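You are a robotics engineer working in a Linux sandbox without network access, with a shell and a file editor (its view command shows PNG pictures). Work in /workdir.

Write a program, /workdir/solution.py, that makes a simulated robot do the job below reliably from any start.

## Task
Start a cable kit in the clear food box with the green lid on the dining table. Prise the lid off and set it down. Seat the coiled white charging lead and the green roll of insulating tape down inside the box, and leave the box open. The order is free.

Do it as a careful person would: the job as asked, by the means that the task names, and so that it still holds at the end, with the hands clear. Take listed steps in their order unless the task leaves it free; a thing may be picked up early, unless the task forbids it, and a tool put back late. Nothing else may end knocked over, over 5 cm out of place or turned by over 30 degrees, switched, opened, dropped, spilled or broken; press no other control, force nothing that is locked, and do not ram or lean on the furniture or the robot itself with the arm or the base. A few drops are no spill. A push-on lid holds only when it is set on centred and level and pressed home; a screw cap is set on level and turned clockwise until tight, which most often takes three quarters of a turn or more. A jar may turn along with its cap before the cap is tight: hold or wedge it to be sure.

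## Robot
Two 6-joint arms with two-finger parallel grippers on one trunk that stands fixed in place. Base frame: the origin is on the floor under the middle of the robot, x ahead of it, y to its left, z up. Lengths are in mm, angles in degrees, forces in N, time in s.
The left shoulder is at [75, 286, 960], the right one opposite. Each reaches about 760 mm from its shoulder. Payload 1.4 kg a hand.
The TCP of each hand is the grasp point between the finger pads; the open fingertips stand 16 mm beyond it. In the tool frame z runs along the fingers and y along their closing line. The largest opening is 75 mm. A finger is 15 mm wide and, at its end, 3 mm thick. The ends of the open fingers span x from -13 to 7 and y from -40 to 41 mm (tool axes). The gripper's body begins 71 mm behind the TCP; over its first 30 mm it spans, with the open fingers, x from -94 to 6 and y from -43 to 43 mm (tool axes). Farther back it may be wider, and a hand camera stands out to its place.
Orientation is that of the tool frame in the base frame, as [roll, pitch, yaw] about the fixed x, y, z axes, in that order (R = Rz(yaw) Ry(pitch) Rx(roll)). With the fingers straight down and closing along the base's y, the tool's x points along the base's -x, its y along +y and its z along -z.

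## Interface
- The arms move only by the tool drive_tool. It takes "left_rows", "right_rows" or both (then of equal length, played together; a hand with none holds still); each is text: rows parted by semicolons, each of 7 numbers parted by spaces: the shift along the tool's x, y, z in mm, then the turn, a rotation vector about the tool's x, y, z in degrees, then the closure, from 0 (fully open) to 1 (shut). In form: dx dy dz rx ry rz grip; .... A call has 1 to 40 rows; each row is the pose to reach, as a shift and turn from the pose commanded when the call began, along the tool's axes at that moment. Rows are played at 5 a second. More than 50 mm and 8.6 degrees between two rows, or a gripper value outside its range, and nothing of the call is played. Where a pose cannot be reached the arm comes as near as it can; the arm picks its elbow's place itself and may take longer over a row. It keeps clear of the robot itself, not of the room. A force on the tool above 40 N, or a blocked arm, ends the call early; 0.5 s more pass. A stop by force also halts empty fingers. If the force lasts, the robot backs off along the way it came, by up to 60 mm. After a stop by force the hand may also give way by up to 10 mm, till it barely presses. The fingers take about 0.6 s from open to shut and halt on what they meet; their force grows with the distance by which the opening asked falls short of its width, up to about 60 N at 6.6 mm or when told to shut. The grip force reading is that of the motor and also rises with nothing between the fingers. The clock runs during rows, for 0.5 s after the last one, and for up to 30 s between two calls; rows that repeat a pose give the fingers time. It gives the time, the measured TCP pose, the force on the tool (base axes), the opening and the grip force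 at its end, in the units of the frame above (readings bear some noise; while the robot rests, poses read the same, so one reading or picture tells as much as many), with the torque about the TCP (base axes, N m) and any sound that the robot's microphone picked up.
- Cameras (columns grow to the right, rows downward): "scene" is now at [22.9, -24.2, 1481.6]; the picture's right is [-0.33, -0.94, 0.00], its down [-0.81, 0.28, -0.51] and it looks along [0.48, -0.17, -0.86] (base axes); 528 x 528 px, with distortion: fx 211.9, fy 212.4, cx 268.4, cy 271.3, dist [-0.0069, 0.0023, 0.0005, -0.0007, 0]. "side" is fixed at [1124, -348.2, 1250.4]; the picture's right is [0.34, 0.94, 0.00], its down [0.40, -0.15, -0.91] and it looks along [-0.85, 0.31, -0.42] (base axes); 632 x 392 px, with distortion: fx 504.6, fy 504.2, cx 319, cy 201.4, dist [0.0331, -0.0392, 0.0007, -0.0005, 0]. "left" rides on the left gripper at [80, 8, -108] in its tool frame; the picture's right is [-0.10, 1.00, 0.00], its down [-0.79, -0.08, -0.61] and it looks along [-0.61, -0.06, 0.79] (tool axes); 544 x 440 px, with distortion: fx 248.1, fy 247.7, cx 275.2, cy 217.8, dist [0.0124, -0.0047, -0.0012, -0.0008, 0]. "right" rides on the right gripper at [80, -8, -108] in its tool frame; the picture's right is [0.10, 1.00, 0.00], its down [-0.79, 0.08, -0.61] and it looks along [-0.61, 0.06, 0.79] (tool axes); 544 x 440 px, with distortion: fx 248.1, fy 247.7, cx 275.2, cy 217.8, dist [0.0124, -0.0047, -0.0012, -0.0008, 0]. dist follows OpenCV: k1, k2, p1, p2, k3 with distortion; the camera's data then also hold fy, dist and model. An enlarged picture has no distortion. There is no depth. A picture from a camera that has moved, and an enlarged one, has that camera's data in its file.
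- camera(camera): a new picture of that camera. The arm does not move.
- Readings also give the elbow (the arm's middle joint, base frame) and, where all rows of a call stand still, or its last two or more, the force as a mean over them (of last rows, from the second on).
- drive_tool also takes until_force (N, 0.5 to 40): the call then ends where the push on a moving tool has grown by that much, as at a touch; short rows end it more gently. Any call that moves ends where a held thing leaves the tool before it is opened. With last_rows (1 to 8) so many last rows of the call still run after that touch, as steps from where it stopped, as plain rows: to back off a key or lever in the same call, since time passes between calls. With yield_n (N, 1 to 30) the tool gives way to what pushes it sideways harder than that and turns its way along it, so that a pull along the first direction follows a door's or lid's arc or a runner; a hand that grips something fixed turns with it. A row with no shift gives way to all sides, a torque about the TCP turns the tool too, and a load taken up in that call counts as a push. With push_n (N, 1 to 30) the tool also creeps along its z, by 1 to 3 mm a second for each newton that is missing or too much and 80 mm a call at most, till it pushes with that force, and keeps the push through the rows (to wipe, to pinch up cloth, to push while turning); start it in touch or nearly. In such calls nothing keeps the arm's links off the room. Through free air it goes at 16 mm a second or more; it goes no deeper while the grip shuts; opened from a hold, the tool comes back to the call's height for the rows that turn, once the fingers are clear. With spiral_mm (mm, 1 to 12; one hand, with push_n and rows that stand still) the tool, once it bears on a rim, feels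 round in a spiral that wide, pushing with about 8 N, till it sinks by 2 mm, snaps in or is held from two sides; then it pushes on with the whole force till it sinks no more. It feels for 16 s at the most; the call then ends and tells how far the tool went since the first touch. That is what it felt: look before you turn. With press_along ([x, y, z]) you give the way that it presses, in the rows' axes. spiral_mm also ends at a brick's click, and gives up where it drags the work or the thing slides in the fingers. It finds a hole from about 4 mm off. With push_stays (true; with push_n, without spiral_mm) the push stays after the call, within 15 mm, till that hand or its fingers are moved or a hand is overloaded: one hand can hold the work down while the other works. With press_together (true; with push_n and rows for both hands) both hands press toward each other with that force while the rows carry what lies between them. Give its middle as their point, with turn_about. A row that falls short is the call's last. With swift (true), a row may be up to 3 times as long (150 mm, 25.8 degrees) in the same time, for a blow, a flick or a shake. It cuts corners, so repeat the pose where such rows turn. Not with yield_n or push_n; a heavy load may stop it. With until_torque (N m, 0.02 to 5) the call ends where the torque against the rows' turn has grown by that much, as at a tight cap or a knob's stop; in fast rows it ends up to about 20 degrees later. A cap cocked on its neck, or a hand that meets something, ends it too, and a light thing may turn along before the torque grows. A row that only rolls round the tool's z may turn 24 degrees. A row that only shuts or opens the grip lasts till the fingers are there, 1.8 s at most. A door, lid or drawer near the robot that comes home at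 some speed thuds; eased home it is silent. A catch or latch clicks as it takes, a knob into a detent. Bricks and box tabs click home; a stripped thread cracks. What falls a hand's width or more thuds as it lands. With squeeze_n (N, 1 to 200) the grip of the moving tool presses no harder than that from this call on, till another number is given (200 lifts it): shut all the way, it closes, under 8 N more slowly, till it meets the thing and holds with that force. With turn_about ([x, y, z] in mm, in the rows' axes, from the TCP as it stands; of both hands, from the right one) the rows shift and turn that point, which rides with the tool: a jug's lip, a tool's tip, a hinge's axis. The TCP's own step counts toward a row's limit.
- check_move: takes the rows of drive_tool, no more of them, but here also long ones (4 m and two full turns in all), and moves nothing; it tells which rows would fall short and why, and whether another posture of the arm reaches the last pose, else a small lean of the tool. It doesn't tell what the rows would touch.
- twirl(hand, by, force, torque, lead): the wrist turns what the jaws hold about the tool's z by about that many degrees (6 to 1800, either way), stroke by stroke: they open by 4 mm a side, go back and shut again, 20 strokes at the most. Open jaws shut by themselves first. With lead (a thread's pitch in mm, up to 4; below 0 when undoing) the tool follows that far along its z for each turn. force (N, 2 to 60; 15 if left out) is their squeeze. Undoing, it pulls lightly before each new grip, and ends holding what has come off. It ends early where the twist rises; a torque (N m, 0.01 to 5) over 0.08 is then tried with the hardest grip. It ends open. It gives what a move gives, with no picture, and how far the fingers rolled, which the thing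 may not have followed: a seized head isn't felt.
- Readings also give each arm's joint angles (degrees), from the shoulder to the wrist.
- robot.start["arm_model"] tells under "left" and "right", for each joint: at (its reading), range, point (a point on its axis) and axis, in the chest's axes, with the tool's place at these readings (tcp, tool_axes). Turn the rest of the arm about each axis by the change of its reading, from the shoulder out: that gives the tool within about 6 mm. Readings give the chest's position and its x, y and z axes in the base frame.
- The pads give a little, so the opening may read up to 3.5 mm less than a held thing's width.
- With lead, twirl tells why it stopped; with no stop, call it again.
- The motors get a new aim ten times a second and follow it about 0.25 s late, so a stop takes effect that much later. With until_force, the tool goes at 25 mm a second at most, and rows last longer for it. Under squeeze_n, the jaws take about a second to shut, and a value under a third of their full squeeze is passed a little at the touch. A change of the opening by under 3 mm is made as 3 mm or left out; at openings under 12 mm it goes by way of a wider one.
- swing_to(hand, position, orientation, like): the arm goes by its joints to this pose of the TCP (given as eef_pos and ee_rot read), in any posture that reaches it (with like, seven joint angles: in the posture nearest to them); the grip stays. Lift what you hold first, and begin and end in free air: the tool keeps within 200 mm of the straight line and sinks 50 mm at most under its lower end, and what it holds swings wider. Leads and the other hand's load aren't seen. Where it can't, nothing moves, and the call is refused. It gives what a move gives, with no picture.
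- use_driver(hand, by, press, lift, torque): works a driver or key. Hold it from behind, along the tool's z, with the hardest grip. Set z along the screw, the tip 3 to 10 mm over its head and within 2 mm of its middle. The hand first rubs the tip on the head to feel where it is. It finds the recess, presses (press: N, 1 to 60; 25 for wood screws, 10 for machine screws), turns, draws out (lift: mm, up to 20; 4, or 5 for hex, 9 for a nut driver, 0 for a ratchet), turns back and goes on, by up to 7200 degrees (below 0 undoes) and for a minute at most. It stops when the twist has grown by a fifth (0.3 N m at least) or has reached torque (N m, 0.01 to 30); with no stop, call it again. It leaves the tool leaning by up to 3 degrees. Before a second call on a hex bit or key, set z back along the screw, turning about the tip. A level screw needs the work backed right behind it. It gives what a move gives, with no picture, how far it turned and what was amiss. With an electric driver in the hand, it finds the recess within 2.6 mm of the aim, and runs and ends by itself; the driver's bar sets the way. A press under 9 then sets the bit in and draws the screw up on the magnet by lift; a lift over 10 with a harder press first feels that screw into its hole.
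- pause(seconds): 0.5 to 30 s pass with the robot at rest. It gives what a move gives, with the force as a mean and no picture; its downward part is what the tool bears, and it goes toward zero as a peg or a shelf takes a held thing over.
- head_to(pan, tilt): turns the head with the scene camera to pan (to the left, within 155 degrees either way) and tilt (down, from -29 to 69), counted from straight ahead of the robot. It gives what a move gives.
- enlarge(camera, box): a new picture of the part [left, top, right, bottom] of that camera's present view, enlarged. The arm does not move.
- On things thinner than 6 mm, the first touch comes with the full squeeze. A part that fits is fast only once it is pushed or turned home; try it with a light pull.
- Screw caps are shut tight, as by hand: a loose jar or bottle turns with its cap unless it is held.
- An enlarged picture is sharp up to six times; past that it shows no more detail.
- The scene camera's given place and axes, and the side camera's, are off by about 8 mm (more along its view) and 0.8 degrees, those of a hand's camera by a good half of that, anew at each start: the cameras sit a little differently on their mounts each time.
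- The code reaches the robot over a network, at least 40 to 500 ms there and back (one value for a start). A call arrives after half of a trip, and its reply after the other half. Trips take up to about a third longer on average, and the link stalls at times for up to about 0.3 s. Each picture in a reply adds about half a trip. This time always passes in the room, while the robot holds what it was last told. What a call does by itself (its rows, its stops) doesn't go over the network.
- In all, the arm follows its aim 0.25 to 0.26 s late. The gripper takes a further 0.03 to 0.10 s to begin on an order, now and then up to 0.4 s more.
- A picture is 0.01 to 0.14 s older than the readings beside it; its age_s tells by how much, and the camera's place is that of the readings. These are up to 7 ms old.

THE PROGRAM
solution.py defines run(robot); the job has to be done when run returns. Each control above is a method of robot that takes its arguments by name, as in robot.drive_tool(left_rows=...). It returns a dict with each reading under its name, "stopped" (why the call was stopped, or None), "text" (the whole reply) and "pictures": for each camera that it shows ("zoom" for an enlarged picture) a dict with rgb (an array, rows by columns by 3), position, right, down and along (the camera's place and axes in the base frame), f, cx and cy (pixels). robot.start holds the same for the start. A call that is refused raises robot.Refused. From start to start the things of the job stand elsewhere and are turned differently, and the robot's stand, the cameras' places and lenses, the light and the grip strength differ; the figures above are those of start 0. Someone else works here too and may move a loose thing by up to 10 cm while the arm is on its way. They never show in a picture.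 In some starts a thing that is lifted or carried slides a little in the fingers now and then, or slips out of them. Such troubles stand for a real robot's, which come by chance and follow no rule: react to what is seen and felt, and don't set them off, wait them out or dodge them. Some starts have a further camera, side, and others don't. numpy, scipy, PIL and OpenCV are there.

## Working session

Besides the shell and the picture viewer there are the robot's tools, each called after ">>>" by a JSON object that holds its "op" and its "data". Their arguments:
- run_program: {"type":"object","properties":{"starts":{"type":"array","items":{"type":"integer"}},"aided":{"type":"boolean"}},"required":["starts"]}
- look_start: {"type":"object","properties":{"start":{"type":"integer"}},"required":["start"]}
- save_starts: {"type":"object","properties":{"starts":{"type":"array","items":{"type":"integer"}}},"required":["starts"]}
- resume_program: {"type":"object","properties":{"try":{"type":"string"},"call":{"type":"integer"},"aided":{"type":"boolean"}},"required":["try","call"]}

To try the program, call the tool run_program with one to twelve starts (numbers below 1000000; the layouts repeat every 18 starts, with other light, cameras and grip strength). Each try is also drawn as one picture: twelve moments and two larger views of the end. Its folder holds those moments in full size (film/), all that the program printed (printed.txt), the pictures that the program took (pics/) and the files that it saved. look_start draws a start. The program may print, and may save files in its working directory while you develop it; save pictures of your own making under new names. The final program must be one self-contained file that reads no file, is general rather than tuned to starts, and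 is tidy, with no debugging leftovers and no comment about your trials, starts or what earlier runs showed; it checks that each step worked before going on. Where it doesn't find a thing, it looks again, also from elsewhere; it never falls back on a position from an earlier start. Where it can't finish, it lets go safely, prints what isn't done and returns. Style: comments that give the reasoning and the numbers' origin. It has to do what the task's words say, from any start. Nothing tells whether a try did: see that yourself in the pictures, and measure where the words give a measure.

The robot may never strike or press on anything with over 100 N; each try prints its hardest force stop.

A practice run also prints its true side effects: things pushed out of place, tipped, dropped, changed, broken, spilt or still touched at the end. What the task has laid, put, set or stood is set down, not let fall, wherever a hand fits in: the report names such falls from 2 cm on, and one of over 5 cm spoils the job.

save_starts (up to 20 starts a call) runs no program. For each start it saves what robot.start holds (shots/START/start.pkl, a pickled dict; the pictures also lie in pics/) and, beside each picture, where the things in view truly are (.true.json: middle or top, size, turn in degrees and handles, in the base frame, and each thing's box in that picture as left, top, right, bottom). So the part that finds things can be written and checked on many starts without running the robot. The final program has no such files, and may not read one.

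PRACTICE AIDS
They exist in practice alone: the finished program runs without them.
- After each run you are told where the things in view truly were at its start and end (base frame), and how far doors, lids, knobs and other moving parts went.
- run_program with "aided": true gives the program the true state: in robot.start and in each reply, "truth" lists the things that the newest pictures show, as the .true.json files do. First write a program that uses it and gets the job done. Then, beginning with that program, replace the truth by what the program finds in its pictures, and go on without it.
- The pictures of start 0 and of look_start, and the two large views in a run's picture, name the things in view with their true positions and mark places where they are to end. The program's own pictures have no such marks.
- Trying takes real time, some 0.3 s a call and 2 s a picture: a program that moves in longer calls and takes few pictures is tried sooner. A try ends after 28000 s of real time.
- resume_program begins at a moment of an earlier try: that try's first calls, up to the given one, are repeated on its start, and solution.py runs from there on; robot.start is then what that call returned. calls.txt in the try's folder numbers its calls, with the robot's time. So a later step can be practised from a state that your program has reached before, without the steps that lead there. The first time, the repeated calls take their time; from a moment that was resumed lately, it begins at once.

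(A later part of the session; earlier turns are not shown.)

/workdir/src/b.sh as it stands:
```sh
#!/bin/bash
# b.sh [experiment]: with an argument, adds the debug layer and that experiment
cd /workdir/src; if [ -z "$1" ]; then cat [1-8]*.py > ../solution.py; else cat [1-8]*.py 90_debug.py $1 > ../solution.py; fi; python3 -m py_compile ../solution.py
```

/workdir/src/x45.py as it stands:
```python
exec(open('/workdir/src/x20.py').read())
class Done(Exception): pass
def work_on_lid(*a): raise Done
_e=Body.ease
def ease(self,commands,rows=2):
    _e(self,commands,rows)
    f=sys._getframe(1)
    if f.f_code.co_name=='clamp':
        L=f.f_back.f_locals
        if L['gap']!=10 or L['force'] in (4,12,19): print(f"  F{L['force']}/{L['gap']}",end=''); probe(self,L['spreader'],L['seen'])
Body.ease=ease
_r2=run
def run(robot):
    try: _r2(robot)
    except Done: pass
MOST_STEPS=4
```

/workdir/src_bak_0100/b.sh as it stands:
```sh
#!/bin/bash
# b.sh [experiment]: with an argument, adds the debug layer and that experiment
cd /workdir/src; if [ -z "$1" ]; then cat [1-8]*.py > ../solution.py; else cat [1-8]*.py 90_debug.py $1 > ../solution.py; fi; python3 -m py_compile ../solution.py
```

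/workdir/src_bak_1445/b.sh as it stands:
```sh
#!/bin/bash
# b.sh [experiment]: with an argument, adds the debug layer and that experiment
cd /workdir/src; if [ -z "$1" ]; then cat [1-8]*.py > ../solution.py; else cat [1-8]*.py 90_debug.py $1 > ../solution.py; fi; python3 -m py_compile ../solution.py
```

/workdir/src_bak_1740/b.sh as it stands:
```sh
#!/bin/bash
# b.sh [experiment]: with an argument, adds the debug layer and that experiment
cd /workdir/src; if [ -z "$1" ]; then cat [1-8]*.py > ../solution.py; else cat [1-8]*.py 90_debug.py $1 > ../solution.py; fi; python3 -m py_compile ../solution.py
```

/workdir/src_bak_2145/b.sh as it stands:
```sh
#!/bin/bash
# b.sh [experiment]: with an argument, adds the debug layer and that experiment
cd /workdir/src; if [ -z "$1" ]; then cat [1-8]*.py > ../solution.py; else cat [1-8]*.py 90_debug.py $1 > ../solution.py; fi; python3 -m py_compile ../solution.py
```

>>> {"op": "run_program", "data": {"starts": [225,227,48213,902117], "aided": true}}

```text
start 225: the program ran to its end; ended at 90 s after 80 calls; force stops 0; side effects: none; picture: runs/089_start225/film.png
truly, at the start (base frame, mm): food box middle [480.0, 50.0, 795.0], turned 0.0 degrees; coiled charging lead middle [614.0, -157.0, 771.0], turned -96.0 degrees; food box top [480.0, 50.0, 764.0], turned 0.0 degrees; insulating tape middle [418.0, 346.0, 769.0], turned -42.0 degrees; lid middle [480.0, 50.0, 828.0], turned 0.0 degrees
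truly, at the end (base frame, mm): food box middle [485.0, 50.0, 795.0], turned 4.0 degrees; coiled charging lead middle [614.0, -157.0, 771.0], turned -96.0 degrees; food box top [485.0, 50.0, 764.0], turned 4.0 degrees; insulating tape middle [418.0, 346.0, 769.0], turned -42.0 degrees; lid middle [485.0, 50.0, 829.0], turned 3.0 degrees
truly, parts that move: salt mill top turns from 0 (shut) to 360 (open) degrees: 0 at the start, 0 to 0 on the way, 0 at the end; pepper mill top turns from 0 (shut) to 360 (open) degrees: 0 at the start, 0 to 0 on the way, 0 at the end; wallet flap turns from 0 (shut) to 175 (open) degrees: -0 at the start, -0 to -0 on the way, -0 at the end
box [480, 50, 795] y0 t0 | lid [480, 50, 828] y0 t0 | coil [614, -157, 771] y-96 t0 | tape [418, 346, 769] y-42 t0
adjust 13 [481.8  53.1 833.9] 0.4 worst 2.30 [-1.3  0.   0.5  0.4 -0.4  1.7] [ 0.1  0.2  0.5 -0.5  0.3 -0.6] [-1.3 -0.  -4.1  0.2  0.   0.1] [-6.6  2.8  2.2] [-1.  -3.2  3. ] 0.9s
[34] SEEN lid [482  53 834] 0 box [482  53 830] 0 lead [ 619 -153  783] -7 tape [418 348 780] 0
>> [34] prise  ([482.  53. 834.] ) left (51 19)
  F4/10   g10.4 G0.0 up -39,62.3,-10.3 low -49.3,60.0,-23.2 lead 7.9 nz 0.73 p 19 z817 [1 4 0] [ 1 -4  1] y3,2 t0,0 
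  F12/10   g10.4 G0.0 up -45,60.6,-12.7 low -55.3,58.3,-25.5 lead 8.2 nz 0.74 p 19 z816 [-2 13  0] [ -4 -12   3] y2,2 t0,0 
  F12/10   g10.4 G0.2 up -44,60.4,-15.2 low -54.1,58.0,-28.1 lead 8.4 nz 0.72 p 19 z814 [-3 12  0] [ -2 -12   3] y2,2 t1,1 
  F12/17   g17.4 G0.0 up -39,62.0,-10.9 low -52.7,58.2,-29.5 lead 9.4 nz 0.71 p 18 z817 [-5 14  2] [  2 -12   5] y2,2 t1,1 
  F12/24   g23.9 G0.0 up -38,62.9,-9.6 low -55.2,57.5,-33.4 lead 10.4 nz 0.73 p 17 z819 [-5 14  1] [  1 -11   3] y2,2 t3,3 
  F15/17   g16.9 G0.1 up -41,61.2,-12.1 low -54.7,57.4,-30.2 lead 9.6 nz 0.72 p 18 z817 [-5 16  2] [  1 -13   5] y2,2 t1,1 
  F15/24   g23.4 G0.0 up -39,62.3,-9.9 low -56.1,57.1,-33.1 lead 10.2 nz 0.74 p 17 z819 [-5 14  1] [  2 -12   4] y2,2 t3,3 
  F19/10   g10.4 G0.0 up -48,59.9,-18.4 low -57.8,57.2,-31.1 lead 9.6 nz 0.74 p 18 z815 [-4 18 -2] [  3 -18   5] y2,2 t2,2 
  F19/10   g10.4 G0.1 up -46,60.0,-16.4 low -56.5,57.2,-29.1 lead 9.7 nz 0.74 p 18 z816 [-4 20  0] [  0 -18   5] y2,2 t2,2 
  F19/17   g17.4 G0.0 up -41,61.6,-12.0 low -54.4,57.5,-30.5 lead 10.1 nz 0.72 p 18 z818 [-4 21  2] [  4 -17   4] y2,2 t2,2 
[70] l [426.5 124.9 820.1] F[-3 20  1] g24 ; r [464.9 -24.4 818.4] F[  2 -16   4] g66  pop box [487, 50, 797] y3 t2 | lid [486, 49, 833] y2 t3
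  F19/24   g24.2 G0.1 up -38,61.2,-10.6 low -55.5,55.4,-34.8 lead 11.0 nz 0.73 p 16 z820 [-3 20  1] [  2 -16   4] y3,2 t2,3 pop
<< [74] prise 1 
[80] SEEN lid [488  54 834] 3 box [488  54 830] 3 lead [ 619 -153  783] -10 tape [418 348 780] 0

start 227: the program ran to its end; ended at 111 s after 95 calls; force stops 0; side effects: none; picture: runs/089_start227/film.png
truly, at the start (base frame, mm): food box middle [480.0, 0.0, 795.0], turned 0.0 degrees; coiled charging lead middle [449.0, -195.0, 771.0], turned 92.0 degrees; insulating tape middle [385.0, 220.0, 769.0], turned 174.0 degrees; lid middle [480.0, 0.0, 828.0], turned 0.0 degrees
truly, at the end (base frame, mm): food box middle [482.0, -2.0, 795.0], turned 4.0 degrees; coiled charging lead middle [449.0, -195.0, 771.0], turned 92.0 degrees; food box top [482.0, -2.0, 764.0], turned 4.0 degrees; insulating tape middle [421.0, 279.0, 769.0], turned 178.0 degrees; lid middle [482.0, -2.0, 829.0], turned 3.0 degrees
truly, parts that move: salt mill top turns from 0 (shut) to 360 (open) degrees: 0 at the start, 0 to 0 on the way, 0 at the end; pepper mill top turns from 0 (shut) to 360 (open) degrees: 0 at the start, 0 to 0 on the way, 0 at the end; wallet flap turns from 0 (shut) to 175 (open) degrees: -0 at the start, -0 to -0 on the way, -0 at the end
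box [480, 0, 795] y0 t0 | lid [480, 0, 828] y0 t0 | coil [449, -195, 771] y92 t0 | tape [385, 220, 769] y174 t0
adjust 13 [491.  -13.7 834.6] -2.0 worst 1.80 [ 1.7 -0.   0.7 -5.8  0.3 -2.6] [-2.8  0.8 -0.4  1.3 -0.6  0.6] [-0.7 -4.  21.4  0.5  0.5  1.1] [  6.7   5.2 -13.5] [-0.7 -1.7 -0. ] 0.7s
[34] SEEN lid [491 -14 835] -1 box [491 -14 831] -1 lead [ 455 -208  784] 0 tape [402 209 781] -0
>> [34] slide  tape [451. 281. 781.] (left -15 68 0 0)
<< [51] slide  
[57] SEEN lid [491 -14 835] -1 box [491 -14 831] -1 lead [ 455 -208  784] 0 tape [439 267 781] -0
>> [57] prise  ([491. -14. 835.] ) left (51 19)
  F4/10   g10.0 G0.0 up -39,64.4,-9.8 low -48.2,62.4,-22.5 lead 7.1 nz 0.74 p 19 z815 [-2  4  3] [-3 -5  1] y4,4 t0,0 
  F12/10   g9.9 G0.0 up -50,60.7,-14.5 low -59.7,58.6,-26.7 lead 7.7 nz 0.74 p 20 z813 [-4 13  2] [  3 -11   2] y3,3 t1,1 
  F12/10   g10.0 G0.0 up -43,61.5,-17.3 low -53.1,59.2,-29.7 lead 8.6 nz 0.73 p 19 z812 [-5 13  0] [  4 -10   3] y3,3 t2,2 
  F12/17   g16.9 G0.1 up -38,63.4,-13.0 low -51.7,59.7,-31.0 lead 9.3 nz 0.74 p 18 z815 [-3 13  2] [  4 -12   3] y3,3 t2,2 
  F12/24   g23.7 G0.0 up -38,63.5,-8.7 low -55.3,58.4,-32.6 lead 9.8 nz 0.74 p 16 z818 [-4 13  1] [  3 -11   4] y3,3 t3,3 
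  F15/17   g17.3 G0.1 up -42,62.2,-12.4 low -55.6,58.6,-30.9 lead 9.0 nz 0.74 p 18 z816 [-3 15  0] [  4 -12   3] y3,3 t2,2 
[85] l [437.5  58.4 818.5] F[-4 15  1] g24 ; r [472.3 -94.  818.6] F[  4 -13   4] g66  pop box [485, -3, 797] y4 t3 | lid [485, -4, 832] y3 t4
  F15/24   g24.3 G0.2 up -39,62.3,-10.2 low -56.8,56.8,-34.4 lead 10.3 nz 0.75 p 16 z818 [-4 15  1] [  4 -13   4] y4,3 t3,4 pop
<< [89] prise 1 
[95] SEEN lid [494 -15 835] 1 box [494 -15 831] 1 lead [ 455 -208  784] 0 tape [439 267 781] -0

start 48213: the program ran to its end; ended at 171 s after 120 calls; force stops 0; side effects: none; picture: runs/089_start48213/film.png
truly, at the start (base frame, mm): food box middle [480.0, 50.0, 795.0], turned 0.0 degrees; coiled charging lead middle [614.0, -157.0, 771.0], turned -96.0 degrees; insulating tape middle [418.0, 346.0, 769.0], turned -42.0 degrees; lid middle [480.0, 50.0, 828.0], turned 0.0 degrees
truly, at the end (base frame, mm): food box middle [484.0, 53.0, 795.0], turned 0.0 degrees; coiled charging lead middle [614.0, -157.0, 771.0], turned -96.0 degrees; food box top [484.0, 53.0, 764.0], turned 0.0 degrees; insulating tape middle [418.0, 346.0, 769.0], turned -42.0 degrees; lid middle [484.0, 53.0, 829.0], turned 1.0 degrees
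truly, parts that move: salt mill top turns from 0 (shut) to 360 (open) degrees: 0 at the start, 0 to 0 on the way, 0 at the end; pepper mill top turns from 0 (shut) to 360 (open) degrees: 0 at the start, 0 to 0 on the way, 0 at the end; wallet flap turns from 0 (shut) to 175 (open) degrees: -0 at the start, -0 to -0 on the way, -0 at the end
ead 8.6 nz 0.72 p 19 z814 [-3 13  0] [ -2 -13   4] y2,2 t0,0 
  F12/17   g17.1 G0.0 up -40,62.1,-11.0 low -53.4,58.4,-29.3 lead 9.3 nz 0.73 p 18 z817 [-5 14  0] [ -1 -13   4] y2,2 t1,1 
  F12/24   g23.9 G0.1 up -38,62.9,-9.7 low -55.8,57.6,-33.5 lead 10.3 nz 0.74 p 16 z819 [-4 13 -1] [  0 -12   3] y2,2 t3,3 
  F15/17   g17.4 G0.1 up -41,62.1,-10.7 low -54.4,58.3,-29.2 lead 9.4 nz 0.72 p 18 z817 [-2 16  0] [  2 -14   5] y2,2 t1,1 
  F15/24   g23.9 G0.1 up -39,63.1,-9.8 low -56.0,57.7,-33.6 lead 10.5 nz 0.73 p 17 z819 [-2 16  2] [  4 -14   5] y2,2 t3,3 
  F19/10   g9.6 G0.1 up -50,59.7,-17.7 low -59.5,57.1,-29.8 lead 9.6 nz 0.73 p 18 z815 [-6 19 -1] [  5 -16   6] y2,2 t2,2 
  F19/10   g9.9 G0.0 up -48,60.1,-17.6 low -57.8,57.5,-29.9 lead 9.5 nz 0.73 p 18 z815 [-5 22  2] [  3 -17   6] y2,2 t2,2 
  F19/17   g16.7 G0.0 up -44,61.3,-12.4 low -57.5,57.4,-30.3 lead 9.9 nz 0.73 p 18 z817 [-6 22  3] [  0 -19   5] y2,2 t2,2 
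  F19/24   g23.2 G0.1 up -41,62.4,-9.5 low -58.3,56.9,-32.8 lead 10.8 nz 0.74 p 16 z820 [-7 21  4] [  2 -18   5] y2,2 t3,3 
  F24/17   g17.1 G0.0 up -44,61.2,-11.7 low -57.3,57.3,-30.0 lead 9.7 nz 0.72 p 18 z818 [-8 26  3] [  7 -22   7] y2,2 t2,2 
  F24/24   g23.2 G0.1 up -42,62.4,-10.1 low -58.6,56.9,-33.5 lead 10.8 nz 0.73 p 16 z820 [-8 27  3] [  8 -23   8] y2,2 t3,3 
<< [79] prise 0 
Trouble: the lid's seal has not given.
[85] SEEN lid [488  55 834] 4 box [488  55 830] 4 lead [ 622 -152  783] -10 tape [417 347 780] 0
>> [85] prise  ([488.  55. 834.] ) right (51 19)
  F4/10   g9.9 G0.0 up -40,64.5,-9.3 low -49.7,62.3,-21.9 lead 8.1 nz 0.73 p 19 z818 [-2 -5  0] [0 4 0] y1,1 t0,0 
  F12/10   g9.9 G0.1 up -46,62.8,-12.9 low -56.1,60.6,-25.4 lead 7.9 nz 0.73 p 20 z816 [ -4 -14   2] [-2 10  2] y1,1 t1,1 
  F12/10   g9.9 G0.1 up -45,63.1,-14.0 low -54.2,60.7,-26.5 lead 8.6 nz 0.72 p 19 z816 [ -4 -14   1] [ 2 12  2] y1,1 t1,1 
  F12/17   g16.7 G0.0 up -41,64.0,-9.1 low -54.1,60.4,-27.1 lead 9.2 nz 0.72 p 18 z819 [ -5 -14   2] [ 0 11  2] y1,1 t1,1 
  F12/24   g23.6 G0.1 up -39,65.2,-8.2 low -55.5,59.9,-32.1 lead 10.3 nz 0.73 p 16 z821 [ -5 -15   4] [ 0 11  1] y1,1 t3,3 
[110] l [464.2 134.5 817.8] F[ 3 13  3] g66 ; r [435.9 -20.5 818.4] F[ -3 -18   4] g17  pop box [488, 54, 795] y-1 t0 | lid [487, 53, 830] y0 t1
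  F15/17   g17.1 G0.0 up -37,63.2,-9.8 low -50.8,59.7,-28.2 lead 8.9 nz 0.73 p 18 z818 [ -3 -18   4] [ 3 13  3] y-1,0 t0,1 pop
<< [114] prise 1 
[120] SEEN lid [487  57 834] 1 box [487  57 830] 1 lead [ 622 -152  783] -10 tape [417 347 780] -1

start 902117: the program ran to its end; ended at 117 s after 92 calls; force stops 0; side effects: none; picture: runs/089_start902117/film.png
truly, at the start (base frame, mm): food box middle [480.0, 0.0, 795.0], turned 0.0 degrees; coiled charging lead middle [449.0, -195.0, 771.0], turned 92.0 degrees; insulating tape middle [385.0, 220.0, 769.0], turned 174.0 degrees; lid middle [480.0, 0.0, 828.0], turned 0.0 degrees
truly, at the end (base frame, mm): food box middle [478.0, -1.0, 795.0], turned 4.0 degrees; coiled charging lead middle [449.0, -195.0, 771.0], turned 92.0 degrees; insulating tape middle [417.0, 279.0, 769.0], turned 169.0 degrees; lid middle [477.0, -1.0, 829.0], turned 3.0 degrees
truly, parts that move: salt mill top turns from 0 (shut) to 360 (open) degrees: 0 at the start, 0 to 0 on the way, 0 at the end; pepper mill top turns from 0 (shut) to 360 (open) degrees: 0 at the start, 0 to 0 on the way, 0 at the end; wallet flap turns from 0 (shut) to 175 (open) degrees: -0 at the start, -0 to -0 on the way, -0 at the end
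box [480, 0, 795] y0 t0 | lid [480, 0, 828] y0 t0 | coil [449, -195, 771] y92 t0 | tape [385, 220, 769] y174 t0
adjust 13 [492.4 -15.6 834.4] -1.8 worst 2.10 [ 1.9  0.3  0.2 -5.7  0.3 -2.9] [-3.2  0.8 -0.4  1.3 -0.7 -0.1] [-1.1  8.6  5.2  0.4  0.7  1. ] [ 1.6  1.8 -2.3] [-1.  -2.6 -6.9] 0.7s
[34] SEEN lid [492 -16 834] -1 box [492 -16 830] -1 lead [ 458 -211  783] 1 tape [400 206 780] 0
>> [34] slide  tape [448. 279. 780.] (left -15 68 0 0)
<< [48] slide  
[54] SEEN lid [492 -16 834] -1 box [492 -16 830] -1 lead [ 458 -211  783] 1 tape [432 264 780] -0
>> [54] prise  ([492. -16. 834.] ) left (51 19)
  F4/10   g9.9 G0.1 up -40,62.1,-12.2 low -50.1,60.2,-24.8 lead 6.6 nz 0.74 p 20 z812 [-1  3 -2] [-1 -4  0] y4,4 t0,0 
  F12/10   g9.9 G0.0 up -45,60.4,-13.1 low -54.6,58.4,-25.5 lead 7.5 nz 0.74 p 20 z812 [-4 12 -2] [ -2 -11   2] y3,3 t0,0 
  F12/10   g9.9 G0.0 up -43,61.0,-14.8 low -52.5,58.7,-27.3 lead 8.3 nz 0.74 p 19 z812 [-6 12  0] [ -1 -11   2] y3,3 t1,1 
  F12/17   g17.0 G0.1 up -38,62.2,-10.8 low -51.6,58.6,-29.0 lead 9.1 nz 0.73 p 18 z814 [-4 12 -3] [  7 -10   2] y3,3 t1,2 
  F12/24   g23.7 G0.1 up -37,63.2,-8.5 low -53.4,58.0,-32.4 lead 10.1 nz 0.74 p 16 z817 [-4 13 -1] [  6 -10   1] y3,3 t3,3 
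  F15/17   g17.3 G0.1 up -33,62.6,-9.1 low -46.6,59.5,-27.5 lead 7.8 nz 0.73 p 19 z815 [ 0 15  3] [  1 -12   2] y4,4 t1,1 
[82] l [439.   58.5 816.8] F[-2 15  2] g24 ; r [469.  -94.9 817.6] F[  2 -12   3] g66  pop box [480, -3, 795] y4 t0 | lid [479, -2, 833] y4 t3
  F15/24   g23.8 G0.1 up -30,61.9,-9.4 low -48.0,57.2,-33.1 lead 8.9 nz 0.75 p 17 z817 [-2 15  2] [  2 -12   3] y4,4 t0,3 pop
<< [86] prise 1 
[92] SEEN lid [491 -16 834] 2 box [491 -16 830] 2 lead [ 458 -211  783] 1 tape [432 264 780] -0
```

```bash
cd /workdir; for r in runs/089_*; do echo $r; cut -c1-170 $r/printed.txt; done
```

```text
runs/089_start225
box [480, 50, 795] y0 t0 | lid [480, 50, 828] y0 t0 | coil [614, -157, 771] y-96 t0 | tape [418, 346, 769] y-42 t0
adjust 13 [481.8  53.1 833.9] 0.4 worst 2.30 [-1.3  0.   0.5  0.4 -0.4  1.7] [ 0.1  0.2  0.5 -0.5  0.3 -0.6] [-1.3 -0.  -4.1  0.2  0.   0.1] [-6.6  2.8  2.2] [-1.  -3.2  
[34] SEEN lid [482  53 834] 0 box [482  53 830] 0 lead [ 619 -153  783] -7 tape [418 348 780] 0
>> [34] prise  ([482.  53. 834.] ) left (51 19)
  F4/10   g10.4 G0.0 up -39,62.3,-10.3 low -49.3,60.0,-23.2 lead 7.9 nz 0.73 p 19 z817 [1 4 0] [ 1 -4  1] y3,2 t0,0 
  F12/10   g10.4 G0.0 up -45,60.6,-12.7 low -55.3,58.3,-25.5 lead 8.2 nz 0.74 p 19 z816 [-2 13  0] [ -4 -12   3] y2,2 t0,0 
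  F12/10   g10.4 G0.2 up -44,60.4,-15.2 low -54.1,58.0,-28.1 lead 8.4 nz 0.72 p 19 z814 [-3 12  0] [ -2 -12   3] y2,2 t1,1 
  F12/17   g17.4 G0.0 up -39,62.0,-10.9 low -52.7,58.2,-29.5 lead 9.4 nz 0.71 p 18 z817 [-5 14  2] [  2 -12   5] y2,2 t1,1 
  F12/24   g23.9 G0.0 up -38,62.9,-9.6 low -55.2,57.5,-33.4 lead 10.4 nz 0.73 p 17 z819 [-5 14  1] [  1 -11   3] y2,2 t3,3 
  F15/17   g16.9 G0.1 up -41,61.2,-12.1 low -54.7,57.4,-30.2 lead 9.6 nz 0.72 p 18 z817 [-5 16  2] [  1 -13   5] y2,2 t1,1 
  F15/24   g23.4 G0.0 up -39,62.3,-9.9 low -56.1,57.1,-33.1 lead 10.2 nz 0.74 p 17 z819 [-5 14  1] [  2 -12   4] y2,2 t3,3 
  F19/10   g10.4 G0.0 up -48,59.9,-18.4 low -57.8,57.2,-31.1 lead 9.6 nz 0.74 p 18 z815 [-4 18 -2] [  3 -18   5] y2,2 t2,2 
  F19/10   g10.4 G0.1 up -46,60.0,-16.4 low -56.5,57.2,-29.1 lead 9.7 nz 0.74 p 18 z816 [-4 20  0] [  0 -18   5] y2,2 t2,2 
  F19/17   g17.4 G0.0 up -41,61.6,-12.0 low -54.4,57.5,-30.5 lead 10.1 nz 0.72 p 18 z818 [-4 21  2] [  4 -17   4] y2,2 t2,2 
[70] l [426.5 124.9 820.1] F[-3 20  1] g24 ; r [464.9 -24.4 818.4] F[  2 -16   4] g66  pop box [487, 50, 797] y3 t2 | lid [486, 49, 833] y2 t3
  F19/24   g24.2 G0.1 up -38,61.2,-10.6 low -55.5,55.4,-34.8 lead 11.0 nz 0.73 p 16 z820 [-3 20  1] [  2 -16   4] y3,2 t2,3 pop
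<< [74] prise 1 
[80] SEEN lid [488  54 834] 3 box [488  54 830] 3 lead [ 619 -153  783] -10 tape [418 348 780] 0
runs/089_start227
box [480, 0, 795] y0 t0 | lid [480, 0, 828] y0 t0 | coil [449, -195, 771] y92 t0 | tape [385, 220, 769] y174 t0
adjust 13 [491.  -13.7 834.6] -2.0 worst 1.80 [ 1.7 -0.   0.7 -5.8  0.3 -2.6] [-2.8  0.8 -0.4  1.3 -0.6  0.6] [-0.7 -4.  21.4  0.5  0.5  1.1] [  6.7   5.2 -13.5] [-0.7 -1
[34] SEEN lid [491 -14 835] -1 box [491 -14 831] -1 lead [ 455 -208  784] 0 tape [402 209 781] -0
>> [34] slide  tape [451. 281. 781.] (left -15 68 0 0)
<< [51] slide  
[57] SEEN lid [491 -14 835] -1 box [491 -14 831] -1 lead [ 455 -208  784] 0 tape [439 267 781] -0
>> [57] prise  ([491. -14. 835.] ) left (51 19)
  F4/10   g10.0 G0.0 up -39,64.4,-9.8 low -48.2,62.4,-22.5 lead 7.1 nz 0.74 p 19 z815 [-2  4  3] [-3 -5  1] y4,4 t0,0 
  F12/10   g9.9 G0.0 up -50,60.7,-14.5 low -59.7,58.6,-26.7 lead 7.7 nz 0.74 p 20 z813 [-4 13  2] [  3 -11   2] y3,3 t1,1 
  F12/10   g10.0 G0.0 up -43,61.5,-17.3 low -53.1,59.2,-29.7 lead 8.6 nz 0.73 p 19 z812 [-5 13  0] [  4 -10   3] y3,3 t2,2 
  F12/17   g16.9 G0.1 up -38,63.4,-13.0 low -51.7,59.7,-31.0 lead 9.3 nz 0.74 p 18 z815 [-3 13  2] [  4 -12   3] y3,3 t2,2 
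  F12/24   g23.7 G0.0 up -38,63.5,-8.7 low -55.3,58.4,-32.6 lead 9.8 nz 0.74 p 16 z818 [-4 13  1] [  3 -11   4] y3,3 t3,3 
  F15/17   g17.3 G0.1 up -42,62.2,-12.4 low -55.6,58.6,-30.9 lead 9.0 nz 0.74 p 18 z816 [-3 15  0] [  4 -12   3] y3,3 t2,2 
[85] l [437.5  58.4 818.5] F[-4 15  1] g24 ; r [472.3 -94.  818.6] F[  4 -13   4] g66  pop box [485, -3, 797] y4 t3 | lid [485, -4, 832] y3 t4
  F15/24   g24.3 G0.2 up -39,62.3,-10.2 low -56.8,56.8,-34.4 lead 10.3 nz 0.75 p 16 z818 [-4 15  1] [  4 -13   4] y4,3 t3,4 pop
<< [89] prise 1 
[95] SEEN lid [494 -15 835] 1 box [494 -15 831] 1 lead [ 455 -208  784] 0 tape [439 267 781] -0
runs/089_start48213
box [480, 50, 795] y0 t0 | lid [480, 50, 828] y0 t0 | coil [614, -157, 771] y-96 t0 | tape [418, 346, 769] y-42 t0
adjust 13 [482.9  53.9 834.1] 0.6 worst 1.87 [-1.4  0.1  0.3  0.8 -0.5  1.4] [-0.   0.3  0.3 -0.6 -0.  -1.1] [ 1.4  5.   8.  -0.5  0.1  0.2] [-5.3 -4.4 10.5] [-3.8 -0.2  
[34] SEEN lid [483  54 834] 1 box [483  54 830] 1 lead [ 622 -151  783] -11 tape [417 347 780] -0
>> [34] prise  ([483.  54. 834.] ) left (51 19)
  F4/10   g10.2 G0.1 up -39,62.9,-9.9 low -48.7,60.6,-22.7 lead 8.1 nz 0.73 p 19 z817 [1 6 1] [-3 -5  0] y3,3 t0,0 
  F12/10   g10.2 G0.1 up -45,61.0,-12.7 low -55.2,58.6,-25.4 lead 8.6 nz 0.73 p 19 z816 [-1 14  0] [  1 -13   4] y2,2 t0,0 
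  F12/10   g10.2 G0.0 up -44,61.0,-14.2 low -53.8,58.6,-26.9 lead 8.6 nz 0.72 p 19 z814 [-3 13  0] [ -2 -13   4] y2,2 t0,0 
  F12/17   g17.1 G0.0 up -40,62.1,-11.0 low -53.4,58.4,-29.3 lead 9.3 nz 0.73 p 18 z817 [-5 14  0] [ -1 -13   4] y2,2 t1,1 
  F12/24   g23.9 G0.1 up -38,62.9,-9.7 low -55.8,57.6,-33.5 lead 10.3 nz 0.74 p 16 z819 [-4 13 -1] [  0 -12   3] y2,2 t3,3 
  F15/17   g17.4 G0.1 up -41,62.1,-10.7 low -54.4,58.3,-29.2 lead 9.4 nz 0.72 p 18 z817 [-2 16  0] [  2 -14   5] y2,2 t1,1 
  F15/24   g23.9 G0.1 up -39,63.1,-9.8 low -56.0,57.7,-33.6 lead 10.5 nz 0.73 p 17 z819 [-2 16  2] [  4 -14   5] y2,2 t3,3 
  F19/10   g9.6 G0.1 up -50,59.7,-17.7 low -59.5,57.1,-29.8 lead 9.6 nz 0.73 p 18 z815 [-6 19 -1] [  5 -16   6] y2,2 t2,2 
  F19/10   g9.9 G0.0 up -48,60.1,-17.6 low -57.8,57.5,-29.9 lead 9.5 nz 0.73 p 18 z815 [-5 22  2] [  3 -17   6] y2,2 t2,2 
  F19/17   g16.7 G0.0 up -44,61.3,-12.4 low -57.5,57.4,-30.3 lead 9.9 nz 0.73 p 18 z817 [-6 22  3] [  0 -19   5] y2,2 t2,2 
  F19/24   g23.2 G0.1 up -41,62.4,-9.5 low -58.3,56.9,-32.8 lead 10.8 nz 0.74 p 16 z820 [-7 21  4] [  2 -18   5] y2,2 t3,3 
  F24/17   g17.1 G0.0 up -44,61.2,-11.7 low -57.3,57.3,-30.0 lead 9.7 nz 0.72 p 18 z818 [-8 26  3] [  7 -22   7] y2,2 t2,2 
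  F24/24   g23.2 G0.1 up -42,62.4,-10.1 low -58.6,56.9,-33.5 lead 10.8 nz 0.73 p 16 z820 [-8 27  3] [  8 -23   8] y2,2 t3,3 
<< [79] prise 0 
Trouble: the lid's seal has not given.
[85] SEEN lid [488  55 834] 4 box [488  55 830] 4 lead [ 622 -152  783] -10 tape [417 347 780] 0
>> [85] prise  ([488.  55. 834.] ) right (51 19)
  F4/10   g9.9 G0.0 up -40,64.5,-9.3 low -49.7,62.3,-21.9 lead 8.1 nz 0.73 p 19 z818 [-2 -5  0] [0 4 0] y1,1 t0,0 
  F12/10   g9.9 G0.1 up -46,62.8,-12.9 low -56.1,60.6,-25.4 lead 7.9 nz 0.73 p 20 z816 [ -4 -14   2] [-2 10  2] y1,1 t1,1 
  F12/10   g9.9 G0.1 up -45,63.1,-14.0 low -54.2,60.7,-26.5 lead 8.6 nz 0.72 p 19 z816 [ -4 -14   1] [ 2 12  2] y1,1 t1,1 
  F12/17   g16.7 G0.0 up -41,64.0,-9.1 low -54.1,60.4,-27.1 lead 9.2 nz 0.72 p 18 z819 [ -5 -14   2] [ 0 11  2] y1,1 t1,1 
  F12/24   g23.6 G0.1 up -39,65.2,-8.2 low -55.5,59.9,-32.1 lead 10.3 nz 0.73 p 16 z821 [ -5 -15   4] [ 0 11  1] y1,1 t3,3 
[110] l [464.2 134.5 817.8] F[ 3 13  3] g66 ; r [435.9 -20.5 818.4] F[ -3 -18   4] g17  pop box [488, 54, 795] y-1 t0 | lid [487, 53, 830] y0 t1
  F15/17   g17.1 G0.0 up -37,63.2,-9.8 low -50.8,59.7,-28.2 lead 8.9 nz 0.73 p 18 z818 [ -3 -18   4] [ 3 13  3] y-1,0 t0,1 pop
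<< [114] prise 1 
[120] SEEN lid [487  57 834] 1 box [487  57 830] 1 lead [ 622 -152  783] -10 tape [417 347 780] -1
runs/089_start902117
box [480, 0, 795] y0 t0 | lid [480, 0, 828] y0 t0 | coil [449, -195, 771] y92 t0 | tape [385, 220, 769] y174 t0
adjust 13 [492.4 -15.6 834.4] -1.8 worst 2.10 [ 1.9  0.3  0.2 -5.7  0.3 -2.9] [-3.2  0.8 -0.4  1.3 -0.7 -0.1] [-1.1  8.6  5.2  0.4  0.7  1. ] [ 1.6  1.8 -2.3] [-1.  -2.6 
[34] SEEN lid [492 -16 834] -1 box [492 -16 830] -1 lead [ 458 -211  783] 1 tape [400 206 780] 0
>> [34] slide  tape [448. 279. 780.] (left -15 68 0 0)
<< [48] slide  
[54] SEEN lid [492 -16 834] -1 box [492 -16 830] -1 lead [ 458 -211  783] 1 tape [432 264 780] -0
>> [54] prise  ([492. -16. 834.] ) left (51 19)
  F4/10   g9.9 G0.1 up -40,62.1,-12.2 low -50.1,60.2,-24.8 lead 6.6 nz 0.74 p 20 z812 [-1  3 -2] [-1 -4  0] y4,4 t0,0 
  F12/10   g9.9 G0.0 up -45,60.4,-13.1 low -54.6,58.4,-25.5 lead 7.5 nz 0.74 p 20 z812 [-4 12 -2] [ -2 -11   2] y3,3 t0,0 
  F12/10   g9.9 G0.0 up -43,61.0,-14.8 low -52.5,58.7,-27.3 lead 8.3 nz 0.74 p 19 z812 [-6 12  0] [ -1 -11   2] y3,3 t1,1 
  F12/17   g17.0 G0.1 up -38,62.2,-10.8 low -51.6,58.6,-29.0 lead 9.1 nz 0.73 p 18 z814 [-4 12 -3] [  7 -10   2] y3,3 t1,2 
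  F12/24   g23.7 G0.1 up -37,63.2,-8.5 low -53.4,58.0,-32.4 lead 10.1 nz 0.74 p 16 z817 [-4 13 -1] [  6 -10   1] y3,3 t3,3 
  F15/17   g17.3 G0.1 up -33,62.6,-9.1 low -46.6,59.5,-27.5 lead 7.8 nz 0.73 p 19 z815 [ 0 15  3] [  1 -12   2] y4,4 t1,1 
[82] l [439.   58.5 816.8] F[-2 15  2] g24 ; r [469.  -94.9 817.6] F[  2 -12   3] g66  pop box [480, -3, 795] y4 t0 | lid [479, -2, 833] y4 t3
  F15/24   g23.8 G0.1 up -30,61.9,-9.4 low -48.0,57.2,-33.1 lead 8.9 nz 0.75 p 17 z817 [-2 15  2] [  2 -12   3] y4,4 t0,3 pop
<< [86] prise 1 
[92] SEEN lid [491 -16 834] 2 box [491 -16 830] 2 lead [ 458 -211  783] 1 tape [432 264 780] -0
```

```bash
cd /workdir/src; cp x45.py x46.py; echo "PRISING = [(4, 10), (8, 10)] + [(force, gap) for force in (12, 15, 19, 24) for gap in (10, 10, 17, 24, 31)]" >> x46.py; sed -i "s/if L\['gap'\]!=10 or L\['force'\] in (4,12,19)/if L['gap']>17 or 'pop' in self.sounds/" x46.py; ./b.sh x46.py
```

```text
(no output)
```

>>> {"op": "run_program", "data": {"starts": [225,227,48213,108,109], "aided": true}}

```text
start 225: the program ran to its end; ended at 78 s after 61 calls; force stops 0; side effects: none; picture: runs/090_start225/film.png
truly, at the start (base frame, mm): food box middle [480.0, 50.0, 795.0], turned 0.0 degrees; coiled charging lead middle [614.0, -157.0, 771.0], turned -96.0 degrees; food box top [480.0, 50.0, 764.0], turned 0.0 degrees; insulating tape middle [418.0, 346.0, 769.0], turned -42.0 degrees; lid middle [480.0, 50.0, 828.0], turned 0.0 degrees
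truly, at the end (base frame, mm): food box middle [484.0, 51.0, 795.0], turned 4.0 degrees; coiled charging lead middle [614.0, -157.0, 771.0], turned -96.0 degrees; food box top [484.0, 51.0, 764.0], turned 4.0 degrees; insulating tape middle [418.0, 346.0, 769.0], turned -42.0 degrees; lid middle [484.0, 52.0, 829.0], turned 3.0 degrees
truly, parts that move: salt mill top turns from 0 (shut) to 360 (open) degrees: 0 at the start, 0 to 0 on the way, 0 at the end; pepper mill top turns from 0 (shut) to 360 (open) degrees: 0 at the start, 0 to 0 on the way, 0 at the end; wallet flap turns from 0 (shut) to 175 (open) degrees: -0 at the start, -0 to -0 on the way, -0 at the end
box [480, 50, 795] y0 t0 | lid [480, 50, 828] y0 t0 | coil [614, -157, 771] y-96 t0 | tape [418, 346, 769] y-42 t0
adjust 13 [481.4  52.6 833.6] 0.1 worst 2.14 [-1.2  0.1  0.6  0.4 -0.4  1.6] [ 0.  -0.   0.9 -0.8  0.3 -0.1] [-1.8  0.3 -4.2  0.2  0.1  0.3] [-6.6  2.8  2.2] [-1.  -3.2  3. ] 1.0s
[34] SEEN lid [482  53 834] 0 box [482  53 830] 0 lead [ 617 -154  783] -10 tape [418 348 780] 0
>> [34] prise  ([482.  53. 834.] ) left (51 19)
[51] l [424.8 127.8 819.9] F[-4 13  2] g24 ; r [464.8 -26.  817.7] F[  6 -10   2] g66  pop box [485, 52, 797] y4 t3 | lid [485, 51, 833] y3 t3
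  F12/24   g24.4 G0.0 up -39,61.6,-10.1 low -56.0,56.2,-34.5 lead 10.3 nz 0.74 p 16 z820 [-4 13  2] [  6 -10   2] y4,3 t3,3 pop
<< [55] prise 1 
[61] SEEN lid [487  54 834] 3 box [487  54 830] 3 lead [ 618 -154  783] -7 tape [418 348 780] 0

start 227: the program ran to its end; ended at 129 s after 104 calls; force stops 0; side effects: none; picture: runs/090_start227/film.png
truly, at the start (base frame, mm): food box middle [480.0, 0.0, 795.0], turned 0.0 degrees; coiled charging lead middle [449.0, -195.0, 771.0], turned 92.0 degrees; insulating tape middle [385.0, 220.0, 769.0], turned 174.0 degrees; lid middle [480.0, 0.0, 828.0], turned 0.0 degrees
truly, at the end (base frame, mm): food box middle [483.0, -2.0, 795.0], turned 4.0 degrees; coiled charging lead middle [449.0, -195.0, 771.0], turned 92.0 degrees; food box top [483.0, -2.0, 764.0], turned 4.0 degrees; insulating tape middle [487.0, 158.0, 769.0], turned 177.0 degrees; lid middle [483.0, -1.0, 829.0], turned 3.0 degrees
truly, parts that move: salt mill top turns from 0 (shut) to 360 (open) degrees: 0 at the start, 0 to 0 on the way, 0 at the end; pepper mill top turns from 0 (shut) to 360 (open) degrees: 0 at the start, 0 to 0 on the way, 0 at the end; wallet flap turns from 0 (shut) to 175 (open) degrees: -0 at the start, -0 to -0 on the way, -0 at the end
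box [480, 0, 795] y0 t0 | lid [480, 0, 828] y0 t0 | coil [449, -195, 771] y92 t0 | tape [385, 220, 769] y174 t0
adjust 13 [490.9 -14.  835. ] -1.9 worst 1.81 [ 1.7  0.   0.5 -5.7  0.3 -2.6] [-2.9  0.4 -0.1  1.2 -0.7  0.6] [-0.3 -4.  21.   0.5  0.5  1. ] [  6.7   5.2 -13.5] [-0.7 -1.7 -0. ] 1.1s
[34] SEEN lid [491 -14 835] -1 box [491 -14 831] -1 lead [ 456 -208  784] 0 tape [402 208 781] -0
>> [34] slide  tape [450. 281. 781.] (left -15 68 0 0)
Trouble: the tape is not where it was seen.
[46] SEEN lid [491 -14 835] -1 box [491 -14 831] -1 lead [ 455 -208  784] 0 tape [463 144 781] -1
>> [46] slide  tape [518. 144. 781.] (left -15 68 0 0)
<< [63] slide  
[69] SEEN lid [491 -14 835] -1 box [491 -14 831] -1 lead [ 455 -208  784] 0 tape [502 144 781] -0
>> [69] prise  ([491. -14. 835.] ) left (51 19)
  F12/24   g23.7 G0.1 up -37,64.4,-8.6 low -54.1,59.3,-32.2 lead 9.9 nz 0.74 p 17 z818 [-6 12 -1] [  0 -11   2] y3,3 t3,3 
  F12/31   g30.2 G0.0 up -36,65.3,-8.2 low -56.8,58.5,-36.8 lead 10.8 nz 0.75 p 15 z820 [-6 12  1] [  1 -11   3] y3,3 t5,5 
[94] l [439.   59.2 818.3] F[-6 16  3] g24 ; r [472.9 -93.3 819.5] F[  5 -14   4] g67  pop box [486, -2, 797] y3 t3 | lid [486, -3, 832] y3 t3
  F15/24   g23.8 G0.0 up -38,62.3,-9.7 low -55.7,57.0,-33.4 lead 10.3 nz 0.74 p 16 z818 [-6 16  3] [  5 -14   4] y3,3 t3,3 pop
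<< [98] prise 1 
[104] SEEN lid [495 -15 835] 2 box [495 -15 831] 2 lead [ 455 -208  784] 0 tape [503 144 781] -0

start 48213: the program ran to its end; ended at 93 s after 61 calls; force stops 0; side effects: none; picture: runs/090_start48213/film.png
truly, at the start (base frame, mm): food box middle [480.0, 50.0, 795.0], turned 0.0 degrees; coiled charging lead middle [614.0, -157.0, 771.0], turned -96.0 degrees; insulating tape middle [418.0, 346.0, 769.0], turned -42.0 degrees; lid middle [480.0, 50.0, 828.0], turned 0.0 degrees
truly, at the end (base frame, mm): food box middle [481.0, 51.0, 795.0], turned 3.0 degrees; coiled charging lead middle [614.0, -157.0, 771.0], turned -96.0 degrees; food box top [481.0, 51.0, 764.0], turned 3.0 degrees; insulating tape middle [418.0, 346.0, 769.0], turned -42.0 degrees; lid middle [481.0, 51.0, 829.0], turned 3.0 degrees
truly, parts that move: salt mill top turns from 0 (shut) to 360 (open) degrees: 0 at the start, 0 to 0 on the way, 0 at the end; pepper mill top turns from 0 (shut) to 360 (open) degrees: 0 at the start, 0 to 0 on the way, 0 at the end; wallet flap turns from 0 (shut) to 175 (open) degrees: -0 at the start, -0 to -0 on the way, -0 at the end
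box [480, 50, 795] y0 t0 | lid [480, 50, 828] y0 t0 | coil [614, -157, 771] y-96 t0 | tape [418, 346, 769] y-42 t0
adjust 13 [483.   53.5 834.1] 0.6 worst 1.96 [-1.3  0.1  0.3  0.7 -0.5  1.4] [-0.   0.2  0.5 -0.6  0.  -1.1] [ 1.5  5.   8.1 -0.5  0.1  0.2] [-5.3 -4.4 10.5] [-3.8 -0.2  2.2] 1.0s
[34] SEEN lid [483  54 834] 1 box [483  54 830] 1 lead [ 622 -152  783] -11 tape [417 347 780] 1
>> [34] prise  ([483.  54. 834.] ) left (51 19)
[51] l [427.2 128.7 819.9] F[-4 10  2] g24 ; r [466.3 -25.  818.9] F[ 2 -9  0] g66  pop box [484, 51, 796] y3 t2 | lid [484, 51, 834] y3 t4
  F12/24   g23.9 G0.0 up -37,61.8,-10.8 low -54.3,56.4,-34.5 lead 10.5 nz 0.75 p 16 z820 [-4 10  2] [ 2 -9  0] y3,3 t1,4 pop
<< [55] prise 1 
[61] SEEN lid [485  55 834] 3 box [485  55 830] 3 lead [ 622 -152  783] -10 tape [417 347 780] 1

start 108: the program ran to its end; ended at 143 s after 115 calls; force stops 0; side effects: none; picture: runs/090_start108/film.png
truly, at the start (base frame, mm): food box middle [530.0, -50.0, 795.0], turned 0.0 degrees; coiled charging lead middle [524.0, -319.0, 771.0], turned -144.0 degrees; food box top [530.0, -50.0, 764.0], turned 0.0 degrees; insulating tape middle [530.0, 107.0, 769.0], turned -125.0 degrees; lid middle [530.0, -50.0, 828.0], turned 0.0 degrees
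truly, at the end (base frame, mm): food box middle [531.0, -51.0, 795.0], turned 2.0 degrees; coiled charging lead middle [524.0, -319.0, 771.0], turned -144.0 degrees; food box top [531.0, -51.0, 764.0], turned 2.0 degrees; insulating tape middle [530.0, 107.0, 769.0], turned -125.0 degrees; lid middle [530.0, -51.0, 829.0], turned 3.0 degrees
truly, parts that move: salt mill top turns from 0 (shut) to 360 (open) degrees: 0 at the start, 0 to 0 on the way, 0 at the end; pepper mill top turns from 0 (shut) to 360 (open) degrees: 0 at the start, 0 to 0 on the way, 0 at the end; wallet flap turns from 0 (shut) to 175 (open) degrees: -0 at the start, -0 to -0 on the way, -0 at the end
box [530, -50, 795] y0 t0 | lid [530, -50, 828] y0 t0 | coil [524, -319, 771] y-144 t0 | tape [530, 107, 769] y-125 t0
adjust 13 [540.8 -47.  835.3] 0.4 worst 1.94 [-0.6  0.2 -0.  -0.4  0.7  5.8] [-0.7  0.4 -0.7 -0.7 -0.5  7. ] [-1.9 -3.  13.5  0.4 -0.1  0.3] [ 1.3 -1.5 -1.2] [-1.5  2.9  2.2] 1.4s
[34] SEEN lid [541 -47 835] 1 box [541 -47 831] 1 lead [ 538 -315  784] -64 tape [540 110 781] -0
>> [34] prise  ([541. -47. 835.] ) left (51 19)
  F12/24   g23.8 G0.0 up -33,65.0,-9.3 low -50.4,60.2,-32.9 lead 9.4 nz 0.74 p 17 z819 [-6 14  3] [  6 -12   4] y3,3 t3,3 
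  F12/31   g30.3 G0.1 up -33,66.3,-8.6 low -53.8,59.4,-37.2 lead 11.0 nz 0.75 p 15 z822 [-7 15  3] [  5 -13   4] y3,3 t5,5 
  F15/24   g24.1 G0.0 up -34,64.7,-9.7 low -51.5,59.7,-33.6 lead 9.6 nz 0.75 p 17 z820 [-3 17  2] [  2 -14   4] y3,3 t3,3 
  F15/31   g30.3 G0.0 up -33,65.9,-8.7 low -53.9,59.1,-37.6 lead 10.7 nz 0.76 p 15 z822 [-3 17  3] [  3 -14   4] y3,3 t5,5 
  F19/24   g23.5 G0.0 up -35,64.7,-9.7 low -52.5,59.7,-32.9 lead 9.9 nz 0.74 p 17 z820 [-4 21  5] [  8 -17   6] y3,3 t3,3 
  F19/31   g30.6 G0.1 up -34,66.3,-8.8 low -55.2,59.1,-37.8 lead 11.5 nz 0.75 p 15 z822 [-5 22  6] [  7 -18   6] y3,3 t5,5 
  F24/24   g23.5 G0.0 up -32,64.4,-9.7 low -49.1,60.1,-33.4 lead 8.4 nz 0.74 p 17 z819 [-7 26  4] [  0 -24   6] y4,4 t2,2 
  F24/31   g29.9 G0.1 up -32,65.4,-9.0 low -52.4,59.4,-37.9 lead 9.6 nz 0.75 p 16 z821 [-7 26  4] [  1 -23   6] y4,4 t4,4 
<< [79] prise 0 
Trouble: the lid's seal has not given.
[85] SEEN lid [539 -49 835] 6 box [539 -49 831] 6 lead [ 538 -315  784] -62 tape [540 110 781] 0
>> [85] prise  ([539. -49. 835.] ) right (51 19)
  F12/24   g24.1 G0.4 up -39,65.5,-8.6 low -56.8,60.1,-32.4 lead 10.3 nz 0.73 p 17 z820 [ -1 -11  -1] [-3 12  5] y4,4 t3,3 
[105] l [514.2  26.1 819.9] F[-2 13  3] g66 ; r [ 493.9 -127.4  822.2] F[ -1 -12   0] g31  pop box [535, -51, 797] y3 t2 | lid [534, -51, 836] y4 t5
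  F12/31   g31.3 G0.1 up -38,63.7,-9.5 low -60.1,56.0,-38.9 lead 11.9 nz 0.74 p 15 z822 [ -1 -12   0] [-2 13  3] y3,4 t2,5 pop
<< [109] prise 1 
[115] SEEN lid [542 -48 835] 3 box [542 -48 831] 3 lead [ 538 -315  784] -62 tape [540 110 781] 0

start 109: the program ran to its end; ended at 91 s after 69 calls; force stops 0; side effects: none; picture: runs/090_start109/film.png
truly, at the start (base frame, mm): food box middle [530.0, 0.0, 795.0], turned 0.0 degrees; coiled charging lead middle [589.0, -289.0, 771.0], turned 52.0 degrees; insulating tape middle [563.0, 191.0, 769.0], turned -39.0 degrees; lid middle [530.0, 0.0, 828.0], turned 0.0 degrees
truly, at the end (base frame, mm): food box middle [535.0, 0.0, 795.0], turned 4.0 degrees; coiled charging lead middle [589.0, -289.0, 771.0], turned 52.0 degrees; food box top [535.0, 0.0, 764.0], turned 4.0 degrees; insulating tape middle [563.0, 191.0, 769.0], turned -39.0 degrees
truly, parts that move: salt mill top turns from 0 (shut) to 360 (open) degrees: 0 at the start, 0 to 0 on the way, 0 at the end; pepper mill top turns from 0 (shut) to 360 (open) degrees: 0 at the start, 0 to 0 on the way, 0 at the end; wallet flap turns from 0 (shut) to 175 (open) degrees: -0 at the start, -0 to -0 on the way, -0 at the end
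box [530, 0, 795] y0 t0 | lid [530, 0, 828] y0 t0 | coil [589, -289, 771] y52 t0 | tape [563, 191, 769] y-39 t0
adjust 13 [535.1  -2.2 836.9] -0.4 worst 1.85 [-0.2  0.  -0.1 -0.7 -0.5 -0.3] [-1.3  0.2  0.1  0.6 -1.5 -1.6] [ 5.1 -4.   9.3  0.4  0.8  0. ] [-5.6 -1.  -1.5] [-0.8  1.6  4.2] 0.9s
[34] SEEN lid [535  -2 837] -0 box [535  -2 833] -0 lead [ 593 -291  786] -52 tape [570 188 783] 0
>> [34] prise  ([535.  -2. 837.] ) left (51 19)
  F12/24   g24.1 G0.1 up -39,62.9,-9.8 low -56.6,57.1,-33.5 lead 11.0 nz 0.74 p 16 z821 [-5 12  1] [  2 -11   3] y2,2 t4,4 
  F12/31   g30.7 G0.1 up -39,64.0,-8.7 low -60.0,56.3,-37.6 lead 12.1 nz 0.75 p 14 z824 [-6 14  3] [  2 -11   3] y2,2 t6,6 
[59] l [480.4  68.9 821.3] F[-5 16  1] g24 ; r [518.2 -80.7 821.5] F[  3 -12   4] g66  pop box [537, 1, 798] y3 t3 | lid [537, 0, 833] y2 t3
  F15/24   g24.4 G0.1 up -41,60.4,-10.7 low -58.4,54.7,-34.7 lead 10.7 nz 0.74 p 16 z821 [-5 16  1] [  3 -12   4] y3,2 t3,3 pop
<< [63] prise 1 
[69] SEEN lid [540  -2 837] 2 box [540  -2 833] 2 lead [ 593 -291  786] -52 tape [571 189 783] 0
```

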